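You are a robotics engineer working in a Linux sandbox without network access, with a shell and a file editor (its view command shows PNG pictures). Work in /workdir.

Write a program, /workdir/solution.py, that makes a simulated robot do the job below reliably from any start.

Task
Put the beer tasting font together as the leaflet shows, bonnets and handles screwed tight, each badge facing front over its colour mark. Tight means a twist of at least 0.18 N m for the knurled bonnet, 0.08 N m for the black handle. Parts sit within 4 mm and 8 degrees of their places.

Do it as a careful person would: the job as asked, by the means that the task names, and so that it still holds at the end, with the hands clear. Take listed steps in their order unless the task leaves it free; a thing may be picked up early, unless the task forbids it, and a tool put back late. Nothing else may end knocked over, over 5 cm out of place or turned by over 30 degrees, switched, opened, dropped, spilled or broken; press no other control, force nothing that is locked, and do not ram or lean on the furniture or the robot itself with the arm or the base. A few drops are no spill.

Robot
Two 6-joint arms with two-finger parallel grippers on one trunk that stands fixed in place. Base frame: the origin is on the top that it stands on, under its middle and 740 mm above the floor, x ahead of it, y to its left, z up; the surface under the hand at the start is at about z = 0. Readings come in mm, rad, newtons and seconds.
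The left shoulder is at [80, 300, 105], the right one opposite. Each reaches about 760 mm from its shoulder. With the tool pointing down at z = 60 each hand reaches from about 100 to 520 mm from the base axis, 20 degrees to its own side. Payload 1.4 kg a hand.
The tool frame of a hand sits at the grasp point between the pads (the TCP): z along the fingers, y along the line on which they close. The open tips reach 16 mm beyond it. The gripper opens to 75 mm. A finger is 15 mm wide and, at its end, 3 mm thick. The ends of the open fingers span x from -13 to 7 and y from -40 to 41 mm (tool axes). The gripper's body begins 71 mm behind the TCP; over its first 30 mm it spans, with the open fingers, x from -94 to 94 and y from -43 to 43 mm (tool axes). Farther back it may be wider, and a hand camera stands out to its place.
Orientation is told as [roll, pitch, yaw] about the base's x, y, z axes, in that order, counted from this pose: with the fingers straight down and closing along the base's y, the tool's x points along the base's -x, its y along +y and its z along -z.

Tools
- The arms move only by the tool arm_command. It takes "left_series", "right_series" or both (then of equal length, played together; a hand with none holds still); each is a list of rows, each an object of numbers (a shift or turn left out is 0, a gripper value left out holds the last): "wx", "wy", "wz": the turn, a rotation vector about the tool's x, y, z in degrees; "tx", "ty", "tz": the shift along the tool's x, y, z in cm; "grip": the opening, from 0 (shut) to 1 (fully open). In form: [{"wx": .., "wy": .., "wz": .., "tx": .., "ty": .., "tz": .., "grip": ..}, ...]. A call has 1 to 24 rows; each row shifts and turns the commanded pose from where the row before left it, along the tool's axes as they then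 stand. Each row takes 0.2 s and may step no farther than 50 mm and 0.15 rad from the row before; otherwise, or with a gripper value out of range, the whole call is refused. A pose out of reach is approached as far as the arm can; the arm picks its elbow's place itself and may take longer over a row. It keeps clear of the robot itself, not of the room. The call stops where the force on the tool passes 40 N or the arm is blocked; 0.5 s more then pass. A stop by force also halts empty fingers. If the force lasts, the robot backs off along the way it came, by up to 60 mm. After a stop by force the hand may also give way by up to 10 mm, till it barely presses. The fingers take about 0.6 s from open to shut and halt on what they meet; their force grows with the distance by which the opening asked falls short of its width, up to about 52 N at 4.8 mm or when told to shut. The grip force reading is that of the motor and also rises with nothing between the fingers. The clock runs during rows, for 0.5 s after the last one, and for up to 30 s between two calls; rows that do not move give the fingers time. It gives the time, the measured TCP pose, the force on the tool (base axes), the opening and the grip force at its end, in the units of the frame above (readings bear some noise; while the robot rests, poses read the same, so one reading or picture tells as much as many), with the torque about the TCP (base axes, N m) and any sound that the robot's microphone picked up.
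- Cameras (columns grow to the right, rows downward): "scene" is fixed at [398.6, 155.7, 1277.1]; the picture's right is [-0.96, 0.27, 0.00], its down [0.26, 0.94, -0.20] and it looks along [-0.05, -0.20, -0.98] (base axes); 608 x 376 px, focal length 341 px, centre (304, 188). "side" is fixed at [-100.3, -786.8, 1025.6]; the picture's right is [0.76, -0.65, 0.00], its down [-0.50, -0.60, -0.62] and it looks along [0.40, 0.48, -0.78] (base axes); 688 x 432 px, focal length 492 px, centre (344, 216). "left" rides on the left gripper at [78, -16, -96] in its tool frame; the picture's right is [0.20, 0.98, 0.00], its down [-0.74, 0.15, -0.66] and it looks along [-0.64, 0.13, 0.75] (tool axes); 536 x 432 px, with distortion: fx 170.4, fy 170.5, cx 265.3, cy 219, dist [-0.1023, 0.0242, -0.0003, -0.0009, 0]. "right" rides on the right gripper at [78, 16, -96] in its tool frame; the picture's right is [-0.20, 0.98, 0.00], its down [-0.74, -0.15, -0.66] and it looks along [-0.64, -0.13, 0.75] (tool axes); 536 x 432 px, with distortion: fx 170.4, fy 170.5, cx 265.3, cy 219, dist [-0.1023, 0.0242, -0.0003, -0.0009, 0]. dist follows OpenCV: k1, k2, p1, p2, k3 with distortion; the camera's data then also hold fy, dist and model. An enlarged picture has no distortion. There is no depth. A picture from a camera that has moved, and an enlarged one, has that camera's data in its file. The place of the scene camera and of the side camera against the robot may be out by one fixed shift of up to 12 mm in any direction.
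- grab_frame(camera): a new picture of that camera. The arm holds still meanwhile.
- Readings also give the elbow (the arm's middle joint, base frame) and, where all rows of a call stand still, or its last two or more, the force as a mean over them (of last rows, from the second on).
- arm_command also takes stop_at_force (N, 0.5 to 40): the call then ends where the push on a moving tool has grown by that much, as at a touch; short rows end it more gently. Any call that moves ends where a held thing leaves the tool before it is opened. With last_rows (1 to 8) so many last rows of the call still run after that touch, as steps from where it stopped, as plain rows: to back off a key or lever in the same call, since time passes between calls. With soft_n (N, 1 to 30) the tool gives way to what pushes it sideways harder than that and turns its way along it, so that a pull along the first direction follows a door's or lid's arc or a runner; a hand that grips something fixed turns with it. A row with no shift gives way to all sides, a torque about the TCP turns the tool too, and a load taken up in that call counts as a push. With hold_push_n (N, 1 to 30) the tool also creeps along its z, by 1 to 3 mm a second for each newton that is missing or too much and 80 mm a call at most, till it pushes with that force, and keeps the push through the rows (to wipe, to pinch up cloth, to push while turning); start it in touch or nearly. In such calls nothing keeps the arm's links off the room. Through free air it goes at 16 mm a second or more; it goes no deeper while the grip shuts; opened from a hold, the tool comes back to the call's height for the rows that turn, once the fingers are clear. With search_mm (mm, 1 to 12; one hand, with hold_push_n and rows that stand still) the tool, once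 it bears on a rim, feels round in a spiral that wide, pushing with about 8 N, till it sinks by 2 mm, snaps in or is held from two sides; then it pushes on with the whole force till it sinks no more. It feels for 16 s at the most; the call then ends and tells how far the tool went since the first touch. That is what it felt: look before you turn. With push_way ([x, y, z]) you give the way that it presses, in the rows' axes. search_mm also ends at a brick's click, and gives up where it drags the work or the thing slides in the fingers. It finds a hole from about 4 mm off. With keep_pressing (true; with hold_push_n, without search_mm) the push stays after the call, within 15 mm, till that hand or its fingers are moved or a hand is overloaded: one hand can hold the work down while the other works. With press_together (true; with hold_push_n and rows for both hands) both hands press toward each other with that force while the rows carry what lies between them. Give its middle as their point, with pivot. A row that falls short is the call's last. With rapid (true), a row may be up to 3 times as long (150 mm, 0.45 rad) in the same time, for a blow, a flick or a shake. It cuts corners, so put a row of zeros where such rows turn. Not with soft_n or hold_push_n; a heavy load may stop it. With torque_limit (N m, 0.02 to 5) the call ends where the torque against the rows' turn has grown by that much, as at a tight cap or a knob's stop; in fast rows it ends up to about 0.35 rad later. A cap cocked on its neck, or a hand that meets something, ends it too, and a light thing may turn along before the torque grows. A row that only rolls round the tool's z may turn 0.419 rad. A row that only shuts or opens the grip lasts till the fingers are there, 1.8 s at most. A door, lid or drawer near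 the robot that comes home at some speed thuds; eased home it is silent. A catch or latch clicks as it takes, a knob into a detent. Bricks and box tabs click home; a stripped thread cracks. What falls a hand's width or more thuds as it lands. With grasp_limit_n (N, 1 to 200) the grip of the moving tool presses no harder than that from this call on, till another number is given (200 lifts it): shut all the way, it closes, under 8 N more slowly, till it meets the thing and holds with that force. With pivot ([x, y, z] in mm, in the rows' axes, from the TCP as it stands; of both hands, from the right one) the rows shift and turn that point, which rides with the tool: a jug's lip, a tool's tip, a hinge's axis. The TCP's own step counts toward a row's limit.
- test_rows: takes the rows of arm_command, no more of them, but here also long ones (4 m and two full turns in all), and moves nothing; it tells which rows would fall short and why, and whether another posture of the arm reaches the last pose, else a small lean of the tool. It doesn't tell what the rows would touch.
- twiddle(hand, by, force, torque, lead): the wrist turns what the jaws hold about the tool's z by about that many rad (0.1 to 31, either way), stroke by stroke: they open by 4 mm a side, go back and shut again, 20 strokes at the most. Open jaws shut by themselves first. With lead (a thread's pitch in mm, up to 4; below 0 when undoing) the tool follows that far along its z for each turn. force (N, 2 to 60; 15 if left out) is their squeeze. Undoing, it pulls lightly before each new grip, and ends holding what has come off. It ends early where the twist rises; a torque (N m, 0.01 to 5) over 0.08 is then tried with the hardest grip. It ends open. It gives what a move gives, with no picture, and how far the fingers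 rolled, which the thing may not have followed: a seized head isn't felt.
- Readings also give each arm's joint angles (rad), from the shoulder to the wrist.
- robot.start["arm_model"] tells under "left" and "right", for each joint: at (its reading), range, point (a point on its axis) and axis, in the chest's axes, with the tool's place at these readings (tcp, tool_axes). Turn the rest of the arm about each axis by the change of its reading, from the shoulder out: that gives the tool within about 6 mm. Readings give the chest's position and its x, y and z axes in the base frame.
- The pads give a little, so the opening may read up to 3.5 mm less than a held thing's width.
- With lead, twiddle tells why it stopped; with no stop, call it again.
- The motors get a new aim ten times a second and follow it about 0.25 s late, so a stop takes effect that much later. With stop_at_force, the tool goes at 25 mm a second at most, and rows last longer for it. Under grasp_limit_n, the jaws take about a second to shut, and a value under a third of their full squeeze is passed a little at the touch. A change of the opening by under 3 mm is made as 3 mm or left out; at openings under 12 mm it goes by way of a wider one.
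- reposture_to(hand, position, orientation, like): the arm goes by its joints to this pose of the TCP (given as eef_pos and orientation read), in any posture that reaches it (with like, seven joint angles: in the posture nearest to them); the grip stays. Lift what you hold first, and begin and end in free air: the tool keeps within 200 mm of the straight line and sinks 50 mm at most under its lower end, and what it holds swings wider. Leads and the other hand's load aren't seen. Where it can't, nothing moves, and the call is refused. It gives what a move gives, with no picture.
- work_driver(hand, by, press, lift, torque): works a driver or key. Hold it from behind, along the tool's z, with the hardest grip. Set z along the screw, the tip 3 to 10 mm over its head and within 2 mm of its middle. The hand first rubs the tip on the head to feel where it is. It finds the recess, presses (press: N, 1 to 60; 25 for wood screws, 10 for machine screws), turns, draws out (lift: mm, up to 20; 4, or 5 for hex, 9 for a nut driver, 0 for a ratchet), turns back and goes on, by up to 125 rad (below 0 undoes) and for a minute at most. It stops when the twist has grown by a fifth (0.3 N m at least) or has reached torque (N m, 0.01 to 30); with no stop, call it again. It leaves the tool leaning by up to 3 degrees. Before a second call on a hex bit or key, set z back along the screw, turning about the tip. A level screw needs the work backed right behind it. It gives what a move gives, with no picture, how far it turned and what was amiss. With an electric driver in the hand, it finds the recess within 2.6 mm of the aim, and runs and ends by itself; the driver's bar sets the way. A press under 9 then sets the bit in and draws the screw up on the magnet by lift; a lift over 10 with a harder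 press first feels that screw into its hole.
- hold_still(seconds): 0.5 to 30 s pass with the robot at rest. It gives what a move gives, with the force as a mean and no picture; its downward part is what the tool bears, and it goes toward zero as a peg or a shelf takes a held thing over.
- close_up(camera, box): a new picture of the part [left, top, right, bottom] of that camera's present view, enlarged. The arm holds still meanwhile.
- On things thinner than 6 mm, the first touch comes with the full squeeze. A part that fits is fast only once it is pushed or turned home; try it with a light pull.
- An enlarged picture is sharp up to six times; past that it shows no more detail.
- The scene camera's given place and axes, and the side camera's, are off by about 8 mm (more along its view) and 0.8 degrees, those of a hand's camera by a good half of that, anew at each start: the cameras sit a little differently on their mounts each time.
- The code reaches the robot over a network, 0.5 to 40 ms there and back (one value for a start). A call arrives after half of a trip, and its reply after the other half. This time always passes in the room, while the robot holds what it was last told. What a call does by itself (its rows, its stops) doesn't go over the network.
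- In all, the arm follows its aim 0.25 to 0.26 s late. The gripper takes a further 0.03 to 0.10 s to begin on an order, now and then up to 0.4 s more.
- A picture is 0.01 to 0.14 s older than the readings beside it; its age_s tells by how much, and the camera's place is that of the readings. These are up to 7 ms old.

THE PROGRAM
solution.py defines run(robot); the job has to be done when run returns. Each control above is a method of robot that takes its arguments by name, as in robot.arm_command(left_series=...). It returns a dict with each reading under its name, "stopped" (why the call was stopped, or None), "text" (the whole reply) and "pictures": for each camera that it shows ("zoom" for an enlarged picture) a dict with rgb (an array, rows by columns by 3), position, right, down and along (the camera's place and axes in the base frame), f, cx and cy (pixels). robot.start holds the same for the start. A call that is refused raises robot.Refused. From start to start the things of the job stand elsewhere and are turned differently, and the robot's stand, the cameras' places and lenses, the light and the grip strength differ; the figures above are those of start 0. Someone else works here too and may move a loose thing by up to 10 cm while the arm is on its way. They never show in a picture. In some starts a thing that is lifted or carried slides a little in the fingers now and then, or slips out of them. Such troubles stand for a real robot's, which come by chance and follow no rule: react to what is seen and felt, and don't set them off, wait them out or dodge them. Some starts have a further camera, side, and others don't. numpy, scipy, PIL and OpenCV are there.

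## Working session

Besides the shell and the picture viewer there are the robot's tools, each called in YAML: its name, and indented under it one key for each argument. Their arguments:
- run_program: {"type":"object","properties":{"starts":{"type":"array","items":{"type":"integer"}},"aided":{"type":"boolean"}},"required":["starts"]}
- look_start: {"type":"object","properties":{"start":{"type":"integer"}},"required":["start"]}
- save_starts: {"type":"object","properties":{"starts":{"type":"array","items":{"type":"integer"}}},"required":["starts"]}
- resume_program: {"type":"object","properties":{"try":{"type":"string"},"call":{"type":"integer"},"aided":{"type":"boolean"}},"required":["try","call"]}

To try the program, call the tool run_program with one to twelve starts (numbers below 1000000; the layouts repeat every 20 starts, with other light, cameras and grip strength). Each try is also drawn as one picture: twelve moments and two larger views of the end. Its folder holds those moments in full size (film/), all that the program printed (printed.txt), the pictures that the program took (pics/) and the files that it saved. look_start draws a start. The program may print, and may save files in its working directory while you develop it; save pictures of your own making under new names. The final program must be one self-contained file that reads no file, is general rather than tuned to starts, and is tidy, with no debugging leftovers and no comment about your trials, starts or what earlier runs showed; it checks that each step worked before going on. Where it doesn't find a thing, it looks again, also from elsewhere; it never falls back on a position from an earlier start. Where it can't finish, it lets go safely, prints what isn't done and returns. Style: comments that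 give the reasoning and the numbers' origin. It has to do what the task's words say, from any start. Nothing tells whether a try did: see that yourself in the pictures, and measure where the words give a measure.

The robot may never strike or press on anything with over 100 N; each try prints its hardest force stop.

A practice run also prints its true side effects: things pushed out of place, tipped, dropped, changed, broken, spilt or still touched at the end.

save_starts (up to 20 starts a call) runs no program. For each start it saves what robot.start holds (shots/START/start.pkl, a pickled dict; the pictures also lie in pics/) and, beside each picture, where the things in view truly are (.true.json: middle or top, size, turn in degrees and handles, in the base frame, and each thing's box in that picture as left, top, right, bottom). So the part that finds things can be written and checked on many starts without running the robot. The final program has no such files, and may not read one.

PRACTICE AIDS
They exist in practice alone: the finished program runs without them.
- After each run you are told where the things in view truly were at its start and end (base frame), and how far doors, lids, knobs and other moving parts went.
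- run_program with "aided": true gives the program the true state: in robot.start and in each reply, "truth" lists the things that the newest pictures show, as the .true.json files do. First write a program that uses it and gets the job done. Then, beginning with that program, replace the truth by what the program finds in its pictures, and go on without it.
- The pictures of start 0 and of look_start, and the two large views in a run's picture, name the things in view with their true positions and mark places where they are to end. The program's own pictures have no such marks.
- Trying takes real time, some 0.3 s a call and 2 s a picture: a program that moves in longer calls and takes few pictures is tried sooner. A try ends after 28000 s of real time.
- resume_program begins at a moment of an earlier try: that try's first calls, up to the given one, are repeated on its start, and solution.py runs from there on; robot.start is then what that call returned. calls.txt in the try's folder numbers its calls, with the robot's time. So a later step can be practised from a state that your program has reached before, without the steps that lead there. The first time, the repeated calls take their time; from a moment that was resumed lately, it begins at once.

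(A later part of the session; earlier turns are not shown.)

run_program:
  starts: [125,129,137,138,145,149,128,131,134,140,141,147]

```text
start 125: the program ran to its end; ended at 2143 s after 1359 calls; force stops 0; side effects: none; picture: runs/050_start125/film.png
truly, at the start (base frame, mm): ball pin middle [308.0, 48.0, 43.0], turned -91.0 degrees; nylon washer middle [309.0, 93.0, 21.0], turned -91.0 degrees; yellow beer badge middle [380.0, -428.0, 48.0], turned -90.0 degrees; ball pin middle [383.0, 47.0, 43.0], turned -91.0 degrees; nylon washer middle [384.0, 92.0, 21.0], turned -91.0 degrees; blue beer badge middle [455.0, -428.0, 48.0], turned -90.0 degrees; ball pin middle [458.0, 45.0, 43.0], turned -91.0 degrees; nylon washer middle [459.0, 90.0, 21.0], turned -91.0 degrees; red beer badge middle [305.0, -428.0, 48.0], turned -90.0 degrees; narrow drip tray middle [303.0, 310.0, 11.0], turned 59.0 degrees; drip grid middle [342.0, -616.0, 7.0], turned 131.0 degrees; knurled bonnet middle [310.0, 137.0, 18.0], turned -91.0 degrees; black handle middle [291.0, -371.0, 22.0], turned -69.0 degrees; knurled bonnet middle [385.0, 136.0, 18.0], turned -91.0 degrees; black handle middle [380.0, -355.0, 48.0], turned -90.0 degrees; knurled bonnet middle [460.0, 134.0, 18.0], turned -91.0 degrees
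truly, at the end (base frame, mm): ball pin middle [355.0, -55.0, 205.0], turned -105.0 degrees; yellow beer badge middle [445.0, -55.0, 237.0], turned -90.0 degrees; ball pin middle [355.0, -150.0, 205.0], turned -120.0 degrees; blue beer badge middle [445.0, -150.0, 237.0], turned -90.0 degrees; ball pin middle [355.0, -245.0, 205.0], turned -75.0 degrees; red beer badge middle [445.0, -245.0, 237.0], turned -90.0 degrees; narrow drip tray middle [336.0, -151.0, 19.0], turned -90.0 degrees; drip grid middle [337.0, -152.0, 31.0], turned -90.0 degrees; knurled bonnet middle [355.0, -55.0, 199.0], turned -116.0 degrees; black handle middle [355.0, -245.0, 262.0], turned -133.0 degrees; knurled bonnet middle [355.0, -150.0, 199.0], turned -126.0 degrees; black handle middle [355.0, -55.0, 262.0], turned -23.0 degrees; knurled bonnet middle [355.0, -245.0, 199.0], turned -119.0 degrees; black handle middle [355.0, -150.0, 262.0], turned -41.0 degrees
Trying again, as the grid slipped out of the fingers.
Trying again, as the fingers missed the washer.
Trying again, as the fingers missed the washer.
Trying again, as the red badge is not where it was.
The font is put together.

start 129: the program ran to its end; ended at 1178 s after 771 calls; force stops 0; side effects: none; picture: runs/050_start129/film.png
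truly, at the start (base frame, mm): ball pin middle [274.0, 59.0, 43.0], turned -91.0 degrees; nylon washer middle [275.0, 104.0, 21.0], turned -91.0 degrees; yellow beer badge middle [437.0, -447.0, 48.0], turned -91.0 degrees; ball pin middle [349.0, 57.0, 43.0], turned -91.0 degrees; nylon washer middle [350.0, 102.0, 21.0], turned -91.0 degrees; blue beer badge middle [512.0, -448.0, 48.0], turned -91.0 degrees; ball pin middle [424.0, 56.0, 43.0], turned -91.0 degrees; nylon washer middle [425.0, 101.0, 21.0], turned -91.0 degrees; red beer badge middle [362.0, -446.0, 48.0], turned -91.0 degrees; narrow drip tray middle [359.0, 349.0, 11.0], turned 8.0 degrees; drip grid middle [232.0, -554.0, 7.0], turned -169.0 degrees; knurled bonnet middle [276.0, 148.0, 18.0], turned -91.0 degrees; black handle middle [363.0, -373.0, 48.0], turned -91.0 degrees; knurled bonnet middle [351.0, 146.0, 18.0], turned -91.0 degrees; black handle middle [438.0, -374.0, 48.0], turned -91.0 degrees; knurled bonnet middle [444.0, 161.0, 18.0], turned 19.0 degrees
truly, at the end (base frame, mm): ball pin middle [355.0, -55.0, 205.0], turned -90.0 degrees; yellow beer badge middle [437.0, -447.0, 48.0], turned -91.0 degrees; ball pin middle [355.0, -150.0, 205.0], turned -120.0 degrees; blue beer badge middle [512.0, -448.0, 48.0], turned -91.0 degrees; ball pin middle [355.0, -245.0, 205.0], turned -105.0 degrees; nylon washer middle [355.0, -245.0, 201.0], turned -96.0 degrees; red beer badge middle [362.0, -446.0, 48.0], turned -91.0 degrees; narrow drip tray middle [336.0, -149.0, 19.0], turned -90.0 degrees; drip grid middle [337.0, -149.0, 31.0], turned -90.0 degrees; knurled bonnet middle [355.0, -55.0, 199.0], turned -109.0 degrees; black handle middle [363.0, -373.0, 48.0],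 turned -91.0 degrees; knurled bonnet middle [355.0, -150.0, 199.0], turned -134.0 degrees; black handle middle [438.0, -374.0, 48.0], turned -91.0 degrees; knurled bonnet middle [444.0, 161.0, 18.0], turned 19.0 degrees; black handle middle [513.0, -375.0, 48.0], turned -91.0 degrees
Trying again, as no arm can bring the bonnet to its place.
Stopped, as no arm can bring the bonnet to its place. Not done: the bonnets, the handles, the badges

start 137: the program ran to its end; ended at 2117 s after 1418 calls; force stops 0; side effects: none; picture: runs/050_start137/film.png
truly, at the start (base frame, mm): ball pin middle [284.0, 46.0, 43.0], turned -91.0 degrees; yellow beer badge middle [345.0, -420.0, 48.0], turned -88.0 degrees; ball pin middle [359.0, 45.0, 43.0], turned -91.0 degrees; nylon washer middle [360.0, 90.0, 21.0], turned -91.0 degrees; blue beer badge middle [420.0, -418.0, 48.0], turned -88.0 degrees; ball pin middle [434.0, 44.0, 43.0], turned -91.0 degrees; nylon washer middle [435.0, 89.0, 21.0], turned -91.0 degrees; red beer badge middle [270.0, -422.0, 48.0], turned -88.0 degrees; narrow drip tray middle [259.0, 275.0, 11.0], turned 168.0 degrees; drip grid middle [284.0, -538.0, 7.0], turned 2.0 degrees; knurled bonnet middle [286.0, 151.0, 18.0], turned -53.0 degrees; black handle middle [284.0, -339.0, 22.0], turned -138.0 degrees; knurled bonnet middle [360.0, 134.0, 18.0], turned -91.0 degrees; black handle middle [345.0, -327.0, 21.0], turned -149.0 degrees; knurled bonnet middle [435.0, 133.0, 18.0], turned -91.0 degrees; black handle middle [418.0, -345.0, 48.0], turned -88.0 degrees
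truly, at the end (base frame, mm): ball pin middle [355.0, -55.0, 205.0], turned -90.0 degrees; yellow beer badge middle [445.0, -55.0, 237.0], turned -90.0 degrees; ball pin middle [355.0, -150.0, 205.0], turned -105.0 degrees; nylon washer middle [356.0, -150.0, 200.0], turned -126.0 degrees; blue beer badge middle [445.0, -150.0, 237.0], turned -90.0 degrees; ball pin middle [355.0, -245.0, 205.0], turned -75.0 degrees; nylon washer middle [355.0, -245.0, 200.0], turned -98.0 degrees; red beer badge middle [445.0, -245.0, 237.0], turned -90.0 degrees; narrow drip tray middle [336.0, -150.0, 19.0], turned 90.0 degrees; drip grid middle [337.0, -148.0, 31.0], turned 90.0 degrees; knurled bonnet middle [355.0, -55.0, 199.0], turned -82.0 degrees; black handle middle [355.0, -150.0, 262.0], turned -114.0 degrees; knurled bonnet middle [355.0, -150.0, 199.0], turned -133.0 degrees; black handle middle [355.0, -245.0, 262.0], turned 178.0 degrees; knurled bonnet middle [355.0, -245.0, 199.0], turned -136.0 degrees; black handle middle [355.0, -55.0, 262.0], turned -24.0 degrees
Trying again, as the tray is not where it was.
Trying again, as the tray is not where it was.
The font is put together.

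start 138: the program ran to its end; ended at 67 s after 38 calls; force stops 0; side effects: none; picture: runs/050_start138/film.png
truly, at the start (base frame, mm): ball pin middle [161.0, 152.0, 43.0], turned -105.0 degrees; yellow beer badge middle [323.0, -388.0, 48.0], turned -92.0 degrees; ball pin middle [234.0, 133.0, 43.0], turned -105.0 degrees; blue beer badge middle [398.0, -391.0, 48.0], turned -92.0 degrees; ball pin middle [306.0, 114.0, 43.0], turned -105.0 degrees; nylon washer middle [318.0, 158.0, 21.0], turned -105.0 degrees; red beer badge middle [248.0, -385.0, 48.0], turned -92.0 degrees; narrow drip tray middle [276.0, 374.0, 11.0], turned -172.0 degrees; drip grid middle [272.0, -523.0, 7.0], turned -10.0 degrees; knurled bonnet middle [184.0, 238.0, 18.0], turned -105.0 degrees; black handle middle [251.0, -312.0, 48.0], turned -92.0 degrees; knurled bonnet middle [271.0, 219.0, 18.0], turned 157.0 degrees; black handle middle [339.0, -299.0, 21.0], turned 48.0 degrees; knurled bonnet middle [329.0, 200.0, 18.0], turned -105.0 degrees; black handle middle [401.0, -318.0, 48.0], turned -92.0 degrees; handle board middle [324.0, -360.0, 13.0], turned -92.0 degrees
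truly, at the end (base frame, mm): yellow beer badge middle [323.0, -388.0, 48.0], turned -92.0 degrees; blue beer badge middle [398.0, -391.0, 48.0], turned -92.0 degrees; red beer badge middle [248.0, -385.0, 48.0], turned -92.0 degrees; narrow drip tray middle [276.0, 374.0, 11.0], turned -172.0 degrees; drip grid middle [272.0, -523.0, 7.0], turned -10.0 degrees; knurled bonnet middle [184.0, 238.0, 18.0], turned -105.0 degrees; black handle middle [251.0, -312.0, 48.0], turned -92.0 degrees; knurled bonnet middle [271.0, 219.0, 18.0], turned 157.0 degrees; black handle middle [339.0, -299.0, 21.0], turned 48.0 degrees; knurled bonnet middle [329.0, 200.0, 18.0], turned -105.0 degrees; black handle middle [401.0, -318.0, 48.0], turned -92.0 degrees
Stopped, as the left hand does not see the font. Not done: finding the parts, the tray, the grid, the pins, the washers, the bonnets, the handles, the badges

start 145: the program ran to its end; ended at 1989 s after 1288 calls; force stops 0; side effects: none; picture: runs/050_start145/film.png
truly, at the start (base frame, mm): ball pin middle [308.0, 48.0, 43.0], turned -91.0 degrees; nylon washer middle [309.0, 93.0, 21.0], turned -91.0 degrees; yellow beer badge middle [380.0, -428.0, 48.0], turned -90.0 degrees; ball pin middle [383.0, 47.0, 43.0], turned -91.0 degrees; nylon washer middle [384.0, 92.0, 21.0], turned -91.0 degrees; blue beer badge middle [455.0, -428.0, 48.0], turned -90.0 degrees; ball pin middle [458.0, 45.0, 43.0], turned -91.0 degrees; nylon washer middle [459.0, 90.0, 21.0], turned -91.0 degrees; red beer badge middle [305.0, -428.0, 48.0], turned -90.0 degrees; narrow drip tray middle [303.0, 310.0, 11.0], turned 59.0 degrees; drip grid middle [342.0, -616.0, 7.0], turned 131.0 degrees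; knurled bonnet middle [310.0, 137.0, 18.0], turned -91.0 degrees; black handle middle [291.0, -371.0, 22.0], turned -69.0 degrees; knurled bonnet middle [385.0, 136.0, 18.0], turned -91.0 degrees; black handle middle [380.0, -355.0, 48.0], turned -90.0 degrees; knurled bonnet middle [460.0, 134.0, 18.0], turned -91.0 degrees
truly, at the end (base frame, mm): ball pin middle [355.0, -55.0, 205.0], turned -90.0 degrees; yellow beer badge middle [445.0, -55.0, 237.0], turned -90.0 degrees; ball pin middle [355.0, -150.0, 205.0], turned -104.0 degrees; blue beer badge middle [445.0, -150.0, 237.0], turned -90.0 degrees; ball pin middle [355.0, -245.0, 205.0], turned -74.0 degrees; red beer badge middle [445.0, -245.0, 237.0], turned -90.0 degrees; narrow drip tray middle [336.0, -149.0, 19.0], turned -90.0 degrees; drip grid middle [337.0, -147.0, 31.0], turned -90.0 degrees; knurled bonnet middle [355.0, -55.0, 199.0], turned -120.0 degrees; black handle middle [355.0, -245.0, 262.0], turned -155.0 degrees; knurled bonnet middle [355.0, -150.0, 199.0], turned -135.0 degrees; black handle middle [355.0, -55.0, 262.0], turned -23.0 degrees; knurled bonnet middle [355.0, -245.0, 199.0], turned -119.0 degrees; black handle middle [355.0, -150.0, 262.0], turned -39.0 degrees
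Trying again, as the bonnet is not where it was.
The font is put together.

start 149: the program ran to its end; ended at 1879 s after 1262 calls; force stops 0; side effects: none; picture: runs/050_start149/film.png
truly, at the start (base frame, mm): ball pin middle [274.0, 59.0, 43.0], turned -91.0 degrees; nylon washer middle [275.0, 104.0, 21.0], turned -91.0 degrees; yellow beer badge middle [437.0, -447.0, 48.0], turned -91.0 degrees; ball pin middle [349.0, 57.0, 43.0], turned -91.0 degrees; nylon washer middle [350.0, 102.0, 21.0], turned -91.0 degrees; blue beer badge middle [512.0, -448.0, 48.0], turned -91.0 degrees; ball pin middle [424.0, 56.0, 43.0], turned -91.0 degrees; nylon washer middle [425.0, 101.0, 21.0], turned -91.0 degrees; red beer badge middle [362.0, -446.0, 48.0], turned -91.0 degrees; narrow drip tray middle [359.0, 349.0, 11.0], turned 8.0 degrees; drip grid middle [232.0, -554.0, 7.0], turned -169.0 degrees; knurled bonnet middle [276.0, 148.0, 18.0], turned -91.0 degrees; black handle middle [363.0, -373.0, 48.0], turned -91.0 degrees; knurled bonnet middle [351.0, 146.0, 18.0], turned -91.0 degrees; black handle middle [438.0, -374.0, 48.0], turned -91.0 degrees; knurled bonnet middle [444.0, 161.0, 18.0], turned 19.0 degrees
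truly, at the end (base frame, mm): ball pin middle [355.0, -55.0, 205.0], turned -89.0 degrees; nylon washer middle [355.0, -55.0, 200.0], turned -108.0 degrees; yellow beer badge middle [445.0, -55.0, 237.0], turned -90.0 degrees; ball pin middle [355.0, -150.0, 205.0], turned -104.0 degrees; nylon washer middle [355.0, -150.0, 200.0], turned -120.0 degrees; blue beer badge middle [445.0, -150.0, 237.0], turned -90.0 degrees; ball pin middle [355.0, -245.0, 205.0], turned -104.0 degrees; nylon washer middle [355.0, -244.0, 200.0], turned -100.0 degrees; red beer badge middle [445.0, -245.0, 237.0], turned -90.0 degrees; narrow drip tray middle [336.0, -151.0, 19.0], turned -90.0 degrees; drip grid middle [337.0, -150.0, 31.0], turned -90.0 degrees; knurled bonnet middle [355.0, -55.0, 199.0], turned -117.0 degrees; black handle middle [355.0, -55.0, 262.0], turned -26.0 degrees; knurled bonnet middle [355.0, -150.0, 199.0], turned -129.0 degrees; black handle middle [355.0, -150.0, 262.0], turned -39.0 degrees; knurled bonnet middle [355.0, -245.0, 199.0], turned -24.0 degrees
The font is put together.

start 128: the program ran to its end; ended at 2346 s after 1465 calls; force stops 0; side effects: none; picture: runs/050_start128/film.png
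truly, at the start (base frame, mm): ball pin middle [255.0, 157.0, 43.0], turned -81.0 degrees; nylon washer middle [248.0, 201.0, 21.0], turned -81.0 degrees; yellow beer badge middle [408.0, -317.0, 48.0], turned -89.0 degrees; ball pin middle [329.0, 169.0, 43.0], turned -81.0 degrees; nylon washer middle [322.0, 213.0, 21.0], turned -81.0 degrees; blue beer badge middle [483.0, -316.0, 48.0], turned -89.0 degrees; ball pin middle [403.0, 181.0, 43.0], turned -81.0 degrees; nylon washer middle [396.0, 225.0, 21.0], turned -81.0 degrees; red beer badge middle [333.0, -318.0, 48.0], turned -89.0 degrees; narrow drip tray middle [271.0, 387.0, 11.0], turned 16.0 degrees; drip grid middle [361.0, -504.0, 7.0], turned 151.0 degrees; knurled bonnet middle [241.0, 245.0, 18.0], turned -81.0 degrees; black handle middle [333.0, -245.0, 48.0], turned -89.0 degrees; knurled bonnet middle [315.0, 257.0, 18.0], turned -81.0 degrees; black handle middle [425.0, -247.0, 22.0], turned -116.0 degrees; knurled bonnet middle [378.0, 270.0, 18.0], turned -114.0 degrees
truly, at the end (base frame, mm): ball pin middle [355.0, -145.0, 205.0], turned -120.0 degrees; yellow beer badge middle [445.0, 45.0, 237.0], turned -90.0 degrees; ball pin middle [355.0, 45.0, 205.0], turned -105.0 degrees; nylon washer middle [355.0, -50.0, 200.0], turned -107.0 degrees; blue beer badge middle [445.0, -50.0, 237.0], turned -90.0 degrees; ball pin middle [355.0, -50.0, 205.0], turned -104.0 degrees; nylon washer middle [355.0, -145.0, 200.0], turned -104.0 degrees; red beer badge middle [445.0, -145.0, 237.0], turned -90.0 degrees; narrow drip tray middle [336.0, -51.0, 19.0], turned -90.0 degrees; drip grid middle [337.0, -52.0, 31.0], turned -90.0 degrees; knurled bonnet middle [355.0, 45.0, 199.0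], turned -121.0 degrees; black handle middle [355.0, 45.0, 262.0], turned -56.0 degrees; knurled bonnet middle [355.0, -50.0, 199.0], turned -134.0 degrees; black handle middle [355.0, -145.0, 262.0], turned -117.0 degrees; knurled bonnet middle [355.0, -145.0, 199.0], turned 133.0 degrees; black handle middle [355.0, -50.0, 262.0], turned -41.0 degrees
Trying again, as the fingers missed the bonnet.
Trying again, as the left arm is stopped on its way.
Trying again, as the left arm is stopped on its way.
Trying again, as the fingers missed the handle.
Trying again, as the fingers missed the handle.
Trying again, as the fingers missed the handle.
Trying again, as the fingers missed the handle.
The font is put together.

start 131: the program ran to its end; ended at 2043 s after 1248 calls; force stops 0; side effects: none; picture: runs/050_start131/film.png
truly, at the start (base frame, mm): ball pin middle [242.0, 177.0, 43.0], turned -74.0 degrees; nylon washer middle [229.0, 221.0, 21.0], turned -74.0 degrees; yellow beer badge middle [277.0, -326.0, 48.0], turned -91.0 degrees; ball pin middle [314.0, 199.0, 43.0], turned -74.0 degrees; nylon washer middle [301.0, 242.0, 21.0], turned -74.0 degrees; blue beer badge middle [352.0, -327.0, 48.0], turned -91.0 degrees; ball pin middle [385.0, 220.0, 43.0], turned -74.0 degrees; nylon washer middle [373.0, 263.0, 21.0], turned -74.0 degrees; red beer badge middle [203.0, -324.0, 48.0], turned -91.0 degrees; narrow drip tray middle [270.0, 418.0, 11.0], turned -11.0 degrees; drip grid middle [247.0, -489.0, 7.0], turned 139.0 degrees; knurled bonnet middle [213.0, 278.0, 18.0], turned -118.0 degrees; black handle middle [204.0, -251.0, 48.0], turned -91.0 degrees; knurled bonnet middle [288.0, 284.0, 18.0], turned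 -74.0 degrees; black handle middle [279.0, -253.0, 48.0], turned -91.0 degrees; knurled bonnet middle [360.0, 305.0, 18.0], turned -74.0 degrees
truly, at the end (base frame, mm): ball pin middle [305.0, -145.0, 205.0], turned -121.0 degrees; nylon washer middle [305.0, -50.0, 200.0], turned -106.0 degrees; yellow beer badge middle [395.0, 45.0, 237.0], turned -89.0 degrees; ball pin middle [305.0, -50.0, 205.0], turned -89.0 degrees; nylon washer middle [305.0, 45.0, 200.0], turned -106.0 degrees; blue beer badge middle [395.0, -50.0, 237.0], turned -90.0 degrees; ball pin middle [305.0, 45.0, 205.0], turned -105.0 degrees; nylon washer middle [305.0, -146.0, 200.0], turned -88.0 degrees; red beer badge middle [395.0, -145.0, 237.0], turned -90.0 degrees; narrow drip tray middle [286.0, -49.0, 19.0], turned -90.0 degrees; drip grid middle [287.0, -49.0, 31.0], turned -90.0 degrees; knurled bonnet middle [305.0, -50.0, 199.0], turned -162.0 degrees; black handle middle [305.0, -50.0, 262.0], turned -56.0 degrees; knurled bonnet middle [305.0, -145.0, 199.0], turned -165.0 degrees; black handle middle [305.0, 45.0, 262.0], turned -69.0 degrees; knurled bonnet middle [305.0, 45.0, 199.0], turned -136.0 degrees
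The font is put together.

start 134: the program ran to its end; ended at 2076 s after 1346 calls; force stops 0; side effects: none; picture: runs/050_start134/film.png
truly, at the start (base frame, mm): ball pin middle [338.0, 43.0, 43.0], turned -90.0 degrees; nylon washer middle [338.0, 88.0, 21.0], turned -90.0 degrees; yellow beer badge middle [401.0, -417.0, 48.0], turned -90.0 degrees; ball pin middle [413.0, 43.0, 43.0], turned -90.0 degrees; nylon washer middle [413.0, 88.0, 21.0], turned -90.0 degrees; blue beer badge middle [476.0, -418.0, 48.0], turned -90.0 degrees; ball pin middle [488.0, 43.0, 43.0], turned -90.0 degrees; nylon washer middle [488.0, 88.0, 21.0], turned -90.0 degrees; red beer badge middle [326.0, -417.0, 48.0], turned -90.0 degrees; narrow drip tray middle [406.0, 352.0, 11.0], turned 41.0 degrees; drip grid middle [371.0, -605.0, 7.0], turned -170.0 degrees; knurled bonnet middle [338.0, 132.0, 18.0], turned -90.0 degrees; black handle middle [219.0, -381.0, 12.0], turned -158.0 degrees; knurled bonnet middle [413.0, 132.0, 18.0], turned -90.0 degrees; black handle middle [401.0, -344.0, 48.0], turned -90.0 degrees; knurled bonnet middle [488.0, 132.0, 18.0], turned -90.0 degrees
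truly, at the end (base frame, mm): ball pin middle [355.0, -55.0, 205.0], turned -90.0 degrees; nylon washer middle [355.0, -55.0, 200.0], turned -88.0 degrees; yellow beer badge middle [445.0, -55.0, 237.0], turned -90.0 degrees; ball pin middle [355.0, -150.0, 205.0], turned -120.0 degrees; blue beer badge middle [445.0, -150.0, 237.0], turned -90.0 degrees; ball pin middle [355.0, -245.0, 205.0], turned -60.0 degrees; red beer badge middle [445.0, -245.0, 237.0], turned -90.0 degrees; narrow drip tray middle [336.0, -149.0, 19.0], turned -90.0 degrees; drip grid middle [337.0, -149.0, 31.0], turned -90.0 degrees; knurled bonnet middle [355.0, -55.0, 199.0], turned -119.0 degrees; black handle middle [355.0, -150.0, 262.0], turned 173.0 degrees; knurled bonnet middle [355.0, -150.0, 199.0], turned -121.0 degrees; black handle middle [355.0, -55.0, 262.0], turned -38.0 degrees; knurled bonnet middle [355.0, -245.0, 199.0], turned -96.0 degrees; black handle middle [355.0, -245.0, 262.0], turned -45.0 degrees
Trying again, as the bonnet slipped out of the fingers.
Trying again, as the right hand has bumped into something.
The font is put together.

start 140: the program ran to its end; ended at 2167 s after 1398 calls; force stops 0; side effects: none; picture: runs/050_start140/film.png
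truly, at the start (base frame, mm): ball pin middle [359.0, 50.0, 43.0], turned -86.0 degrees; nylon washer middle [357.0, 95.0, 21.0], turned -86.0 degrees; yellow beer badge middle [338.0, -428.0, 48.0], turned -89.0 degrees; ball pin middle [434.0, 55.0, 43.0], turned -86.0 degrees; nylon washer middle [432.0, 100.0, 21.0], turned -86.0 degrees; blue beer badge middle [413.0, -427.0, 48.0], turned -89.0 degrees; ball pin middle [509.0, 60.0, 43.0], turned -86.0 degrees; nylon washer middle [506.0, 105.0, 21.0], turned -86.0 degrees; red beer badge middle [263.0, -429.0, 48.0], turned -89.0 degrees; narrow drip tray middle [361.0, 325.0, 11.0], turned 136.0 degrees; drip grid middle [372.0, -618.0, 7.0], turned -114.0 degrees; knurled bonnet middle [354.0, 139.0, 18.0], turned -86.0 degrees; black handle middle [262.0, -356.0, 48.0], turned -89.0 degrees; knurled bonnet middle [411.0, 161.0, 18.0], turned -167.0 degrees; black handle middle [337.0, -355.0, 48.0], turned -89.0 degrees; knurled bonnet middle [504.0, 149.0, 18.0], turned -86.0 degrees
truly, at the end (base frame, mm): ball pin middle [355.0, -55.0, 205.0], turned -90.0 degrees; yellow beer badge middle [445.0, -55.0, 237.0], turned -89.0 degrees; ball pin middle [355.0, -150.0, 205.0], turned -105.0 degrees; blue beer badge middle [445.0, -150.0, 237.0], turned -90.0 degrees; ball pin middle [355.0, -245.0, 205.0], turned -60.0 degrees; red beer badge middle [445.0, -245.0, 237.0], turned -90.0 degrees; narrow drip tray middle [336.0, -149.0, 19.0], turned 90.0 degrees; drip grid middle [337.0, -147.0, 31.0], turned -90.0 degrees; knurled bonnet middle [355.0, -150.0, 199.0], turned -127.0 degrees; black handle middle [355.0, -55.0, 262.0], turned -56.0 degrees; knurled bonnet middle [355.0, -55.0, 199.0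], turned 166.0 degrees; black handle middle [355.0, -150.0, 262.0], turned -38.0 degrees; knurled bonnet middle [355.0, -245.0, 199.0], turned -146.0 degrees; black handle middle [355.0, -245.0, 262.0], turned -71.0 degrees
The font is put together.

start 141: the program ran to its end; ended at 2071 s after 1304 calls; force stops 0; side effects: none; picture: runs/050_start141/film.png
truly, at the start (base frame, mm): ball pin middle [278.0, 51.0, 43.0], turned -81.0 degrees; nylon washer middle [270.0, 96.0, 21.0], turned -81.0 degrees; yellow beer badge middle [331.0, -422.0, 48.0], turned -100.0 degrees; ball pin middle [352.0, 64.0, 43.0], turned -81.0 degrees; nylon washer middle [344.0, 108.0, 21.0], turned -81.0 degrees; blue beer badge middle [405.0, -435.0, 48.0], turned -100.0 degrees; ball pin middle [426.0, 76.0, 43.0], turned -81.0 degrees; nylon washer middle [418.0, 120.0, 21.0], turned -81.0 degrees; red beer badge middle [257.0, -409.0, 48.0], turned -100.0 degrees; narrow drip tray middle [319.0, 300.0, 11.0], turned 175.0 degrees; drip grid middle [340.0, -567.0, 7.0], turned 17.0 degrees; knurled bonnet middle [263.0, 139.0, 18.0], turned -81.0 degrees; black handle middle [270.0, -337.0, 48.0], turned -100.0 degrees; knurled bonnet middle [337.0, 170.0, 18.0], turned 17.0 degrees; black handle middle [344.0, -350.0, 48.0], turned -100.0 degrees; knurled bonnet middle [411.0, 164.0, 18.0], turned -81.0 degrees
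truly, at the end (base frame, mm): ball pin middle [355.0, -150.0, 205.0], turned -90.0 degrees; yellow beer badge middle [445.0, -55.0, 237.0], turned -90.0 degrees; ball pin middle [355.0, -55.0, 205.0], turned -91.0 degrees; blue beer badge middle [445.0, -150.0, 237.0], turned -90.0 degrees; ball pin middle [355.0, -245.0, 205.0], turned -104.0 degrees; red beer badge middle [445.0, -245.0, 237.0], turned -90.0 degrees; narrow drip tray middle [336.0, -149.0, 19.0], turned 90.0 degrees; drip grid middle [337.0, -147.0, 31.0], turned 90.0 degrees; knurled bonnet middle [355.0, -55.0, 199.0], turned -119.0 degrees; black handle middle [355.0, -55.0, 262.0], turned -71.0 degrees; knurled bonnet middle [355.0, -150.0, 199.0], turned -27.0 degrees; black handle middle [355.0, -150.0, 262.0], turned -54.0 degrees; knurled bonnet middle [355.0, -245.0, 199.0], turned -135.0 degrees; black handle middle [355.0, -245.0, 262.0], turned -132.0 degrees
Trying again, as the fingers missed the handle.
The font is put together.

start 147: the program ran to its end; ended at 2186 s after 1389 calls; force stops 0; side effects: none; picture: runs/050_start147/film.png
truly, at the start (base frame, mm): ball pin middle [257.0, 115.0, 43.0], turned -97.0 degrees; nylon washer middle [262.0, 160.0, 21.0], turned -97.0 degrees; yellow beer badge middle [329.0, -371.0, 48.0], turned -95.0 degrees; ball pin middle [331.0, 106.0, 43.0], turned -97.0 degrees; nylon washer middle [337.0, 151.0, 21.0], turned -97.0 degrees; blue beer badge middle [404.0, -378.0, 48.0], turned -95.0 degrees; ball pin middle [406.0, 97.0, 43.0], turned -97.0 degrees; nylon washer middle [411.0, 141.0, 21.0], turned -97.0 degrees; red beer badge middle [254.0, -364.0, 48.0], turned -95.0 degrees; narrow drip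 tray middle [324.0, 298.0, 11.0], turned 7.0 degrees; drip grid middle [391.0, -616.0, 7.0], turned -98.0 degrees; knurled bonnet middle [268.0, 203.0, 18.0], turned -97.0 degrees; black handle middle [204.0, -289.0, 12.0], turned -28.0 degrees; knurled bonnet middle [342.0, 194.0, 18.0], turned -97.0 degrees; black handle middle [336.0, -298.0, 48.0], turned -95.0 degrees; knurled bonnet middle [417.0, 185.0, 18.0], turned -97.0 degrees
truly, at the end (base frame, mm): yellow beer badge middle [395.0, -5.0, 237.0], turned -90.0 degrees; blue beer badge middle [395.0, -100.0, 237.0], turned -90.0 degrees; ball pin middle [305.0, -195.0, 205.0], turned -75.0 degrees; red beer badge middle [395.0, -195.0, 237.0], turned -90.0 degrees; narrow drip tray middle [286.0, -100.0, 19.0], turned -90.0 degrees; drip grid middle [287.0, -99.0, 31.0], turned 90.0 degrees; knurled bonnet middle [305.0, -5.0, 199.0], turned -134.0 degrees; black handle middle [305.0, -195.0, 262.0], turned -15.0 degrees; knurled bonnet middle [305.0, -100.0, 199.0], turned -150.0 degrees; black handle middle [305.0, -5.0, 262.0], turned -42.0 degrees; knurled bonnet middle [305.0, -195.0, 199.0], turned -149.0 degrees; black handle middle [305.0, -100.0, 262.0], turned -42.0 degrees
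Trying again, as the handle slipped out of the fingers.
The font is put together.
```

```bash
cd /workdir; ls runs/050_start138/pics; cat runs/050_start138/calls.txt | cut -c1-150; cat src/g_find.py
```

```text
000_left.json
000_left.png
000_right.json
000_right.png
000_scene.json
000_scene.png
000_side.json
000_side.png
007_scene.json
007_scene.png
008_zoom.json
008_zoom.png
009_zoom.json
009_zoom.png
010_zoom.json
010_zoom.png
011_side.json
011_side.png
012_zoom.json
012_zoom.png
013_zoom.json
013_zoom.png
014_zoom.json
014_zoom.png
021_zoom.json
021_zoom.png
023_zoom.json
023_zoom.png
026_zoom.json
026_zoom.png
028_zoom.json
028_zoom.png
030_left.json
030_left.png
031_zoom.json
031_zoom.png
034_left.json
034_left.png
035_zoom.json
035_zoom.png
037_left.json
037_left.png
038_zoom.json
038_zoom.png
040_left.json
040_left.png
041_zoom.json
041_zoom.png
1 5.4 s arm_command
2 6.7 s arm_command
3 12.0 s arm_command
4 13.3 s arm_command
5 13.3 s grab_frame
6 13.3 s close_up
7 13.4 s close_up
8 13.4 s close_up
9 13.4 s grab_frame
10 13.4 s close_up
11 13.4 s close_up
12 13.4 s close_up
13 32.0 s arm_command
14 37.6 s arm_command
15 40.9 s arm_command
16 41.6 s arm_command
17 41.6 s close_up
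18 42.6 s arm_command
19 42.6 s close_up
20 43.5 s arm_command
21 43.5 s close_up
22 44.4 s arm_command
23 44.5 s close_up
24 47.2 s arm_command
25 47.2 s grab_frame
26 47.3 s close_up
27 49.7 s arm_command
28 49.7 s grab_frame
29 49.7 s close_up
30 52.2 s arm_command
31 52.2 s grab_frame
32 52.2 s close_up
33 54.7 s arm_command
34 54.7 s grab_frame
35 54.7 s close_up
36 61.4 s arm_command
37 64.9 s arm_command
38 67.2 s arm_command


# ======================================================================== finding things

class TopView:
    """Pictures from one camera laid onto the level plane at height z, in cells of CELL mm.
    Colours are relative to the table's, which fills most of the area that the arms reach."""

    CELL, CORNER, SIZE = 2.5, np.array([40., -900.]), (272, 624)

    def __init__(self, pictures, z, blockers):
        self.cells = self.CORNER + self.CELL * np.indices(self.SIZE).transpose(1, 2, 0)
        points, eye = np.dstack([self.cells, np.full(self.SIZE, z)]), pictures[0].C[:3, 3]
        self.rgb, self.seen = np.zeros(points.shape, np.float32), np.zeros(self.SIZE, bool)
        for picture in pictures:
            local = apply(inv(picture.C), points)
            shown = picture.shows(local)
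            image = picture.blurred(.7)
            layer = cv2.remap(image, picture.pixels(local).astype(np.float32), None, cv2.INTER_LINEAR)
            both = shown & self.seen
            gain = np.median((self.rgb[both] + 1) / (layer[both] + 1), axis=0) if both.any() else 1
            self.rgb[shown], self.seen = (layer * gain)[shown], self.seen | shown
        sights = (points[::2, ::2] - eye).reshape(-1, 3)
        hidden = np.any([thing.hides(eye, sights) for thing in blockers], 0).reshape(-1, self.SIZE[1] // 2)
        self.seen &= cv2.dilate(np.kron(hidden, np.ones((2, 2))), np.ones((3, 3))) == 0
        self.rgb = np.where(self.seen[..., None], self.rgb / np.median(self.rgb[self.seen], axis=0), 1)

    def warmth(self):
        return (self.rgb[..., 0] - self.rgb[..., 2]) / (self.rgb.sum(2) + .5)

    def darkness(self):
        """The tray's glossy floor can be as light as the table, so gaps of its width are filled."""
        dark = -np.log(self.rgb.max(2).clip(.25, 1.1))
        disc = cv2.getStructuringElement(cv2.MORPH_ELLIPSE, (23, 23))
        return (dark + cv2.morphologyEx(dark, cv2.MORPH_CLOSE, disc)) / 2

    def stripes(self):
        grey = np.log(self.rgb.mean(2) + .2)
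        return np.abs(grey - cv2.GaussianBlur(grey, (0, 0), 1.5))

    def oddness(self, size):
        """How far each colour is from the usual one within size mm."""
        image = np.uint8((np.log(self.rgb + .15) * 60 + 140).clip(0, 255))
        usual = cv2.medianBlur(image, 2 * round(size / self.CELL) + 1)
        return (np.linalg.norm(image - usual.astype(float), axis=2) / 60).clip(max=1.2)

    def change(self, earlier):
        return np.linalg.norm(np.log((self.rgb + .15) / (earlier.rgb + .15)), axis=2) + ~earlier.seen

    def only_near(self, point, reach):
        self.seen &= np.linalg.norm(self.cells - point[:2], axis=2) < reach

    def only_table(self, font):
        """The table ends some 750 mm to each side of the font, and 210 mm behind it."""
        off = self.cells - font.T[:2, 3]
        self.seen &= (off[..., 0] < 200) & (np.abs(off[..., 1]) < 740)

    def patches(self, feature, length, width, count):
        """Level poses of the rectangles in which the feature most exceeds that all round them."""
        step = min(.3, .35 * width / length, 20 / length)
        yaws = np.linspace(0, math.pi, round(math.pi / step), endpoint=False)
        offsets = lattice(*[(math.hypot(length, width) / 2 + 12, self.CELL)] * 2)
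        side, scores = math.isqrt(len(offsets)), []
        layers = np.dstack([feature * self.seen, self.seen]).astype(np.float32)
        for yaw in yaws:
            beyond = (np.abs(offsets @ rotation(yaw * Z)[:2, :2]) - [length / 2, width / 2]).max(1).reshape(side, side)
            inner, outer = (cv2.filter2D(layers, -1, mask / mask.sum(), borderType=cv2.BORDER_CONSTANT)
                            for mask in (beyond < 0, (beyond > 2) & (beyond < 12)))
            scores.append((inner[..., 0] / (inner[..., 1] + .1) - outer[..., 0] / (outer[..., 1] + .01))
                          * np.sqrt(outer[..., 1].clip(0)))
        best, turned_by, found = np.max(scores, 0), yaws[np.argmax(scores, 0)], []
        for _ in range(count):
            cell = np.unravel_index(best.argmax(), self.SIZE)
            found.append(flat(*(self.CORNER + self.CELL * np.array(cell)), turned_by[cell]))
            cv2.circle(best, (int(cell[1]), int(cell[0])), round(.6 * max(width, length / 2) / self.CELL), -9, -1)
        return found


# What tells a thing from above: a feature, and the height, length and width of its patch.
SIGNS = {'font': (TopView.warmth, 170, 264, 53), 'parts board': (TopView.warmth, 10, 219, 129),
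         'handle board': (TopView.warmth, 10, 219, 129), 'tray': (TopView.darkness, 20, 269, 55),
         'grid': (TopView.stripes, 14, 270, 56)}
LEVEL_DOUBT = spread(7, 7, 2, .004, .004, .05)


def most_central(pictures, point):
    return min(pictures[1:] or pictures, key=lambda p: np.abs(p.pixels(apply(inv(p.C), point)) / p.size - .5).max())


def candidates(bench, thing, pictures, count):
    feature, z, length, width = SIGNS[thing.kind or thing.name]
    view = TopView(pictures, z, bench.blockers(thing))
    if bench.font:
        view.only_table(bench.font)
    return view.patches(feature(view), length, width, count)


def facing_robot(T):
    return T if T[0, 0] > 0 else T @ turn(Z, math.pi)


def find_font(bench, views):
    """The font defines the world; the fixed cameras' poses are corrected to agree with it.
    A camera that does not show the font well is not used."""
    font, fits = font_model(), {}
    for camera, pictures in views.items():
        trials = [facing_robot(T @ turn(Z, math.pi / 2)) for T in candidates(bench, font, pictures, 2)]
        for T in trials + [fit.T for fit in fits.values()]:
            for widened, effort in ((1, {}), (3, dict(budget=15000, keep=6))):
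                if camera not in fits or fits[camera].score < .58:
                    fit = search([(most_central(pictures, T[:3, 3]), font.solids)], T,
                                 widened * spread(9, 9, 12, .012, .012, .04), bench.blockers(font), **effort)
                    fits[camera] = max(fit, fits.get(camera, fit), key=lambda fit: fit.merit)
        bench.note(camera, font, [most_central(pictures, fits[camera].T[:3, 3])], fits[camera])
    best = max(fits.values(), key=lambda fit: fit.merit)
    if best.score < .45:
        raise Failed('the font is not to be seen')
    bench.font, bench.wall.T = font, shift(y=max(best.T[1, 3], bench.wall.T[1, 3]))
    bench.put(font, flat(*best.T[:2, 3], yaw_of(best.T)))
    for camera, fit in fits.items():
        bench.cameras[camera].C[:] = font.T @ inv(fit.T) @ bench.cameras[camera].C
        if fit.score < .45:
            del bench.cameras[camera], views[camera]


def find_leaflets(bench, views):
    """The two cards stand behind the work. They matter only as things not to knock over."""
    fits = [(search([(pictures[0], card.solids) for pictures in views.values()], flat(580, y, yaw),
                    spread(45, 60, 5, .01, .01, .07), bench.blockers(card), keep=1), card)
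            for card in map(leaflet_model, (420, 297)) for y in (-550, -350, -100, 150, 350) for yaw in (-.2, 0, .2)]
    while fits:
        fit, card = max(fits, key=lambda pair: pair[0].hits * pair[0].score)
        card.T = flat(*fit.T[:2, 3], yaw_of(fit.T))
        bench.note('scene', card, [*views.values()][0][:1], fit)
        bench.things.append(card)
        fits = [(f, c) for f, c in fits if c is not card and abs(f.T[1, 3] - fit.T[1, 3]) > 340]


def find(bench, thing, views):
    """Looks for a board, the tray or the grid on the table. Returns whether it was found."""
    # The washers tell the two boards apart.
    fits, washers = [], [Ring((x, 0, 23), Z, 10.45, WHITE, 3.) for x in (-75, 0, 75) if thing.name == 'parts board']
    others = [other for other in bench.things if other is not thing and other.kind not in PATCHES]
    for pictures in views.values():
        for T in candidates(bench, thing, pictures, 4):
            if all(math.dist(T[:2, 3], other.centre()[:2]) > 70 for other in others):
                shown = [(most_central(p, T[:3, 3]), thing.solids + washers) for p in views.values()]
                fits.append((search(shown, facing_robot(T), LEVEL_DOUBT, bench.blockers(thing), keep=2), shown))
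    if not fits:
        return False
    fit, shown = max(fits, key=lambda pair: pair[0].hits * pair[0].score ** 2)
    bench.note('scene', thing, [p for p, _ in shown], fit)
    if fit.score < .45:
        return False
    bench.put(thing, flat(*fit.T[:2, 3], yaw_of(fit.T)), FOUND_DOUBT)
    return True


def survey(bench):
    for arm in bench.arms.values():
        start, s = arm.tool()[:3, 3], SIDE[arm.hand]
        # The hands start over the low things; back and outward leads away from the font.
        arm.glide(pointing(start + [-50, 25 * s, 35], 0, 12 * DEG), *park_poses(arm.hand))
    views = bench.earlier = bench.overview()
    find_font(bench, views)
    find_leaflets(bench, views)
    for thing in bench.boards + bench.all('tray') + bench.all('grid'):
        find(bench, thing, views)
```

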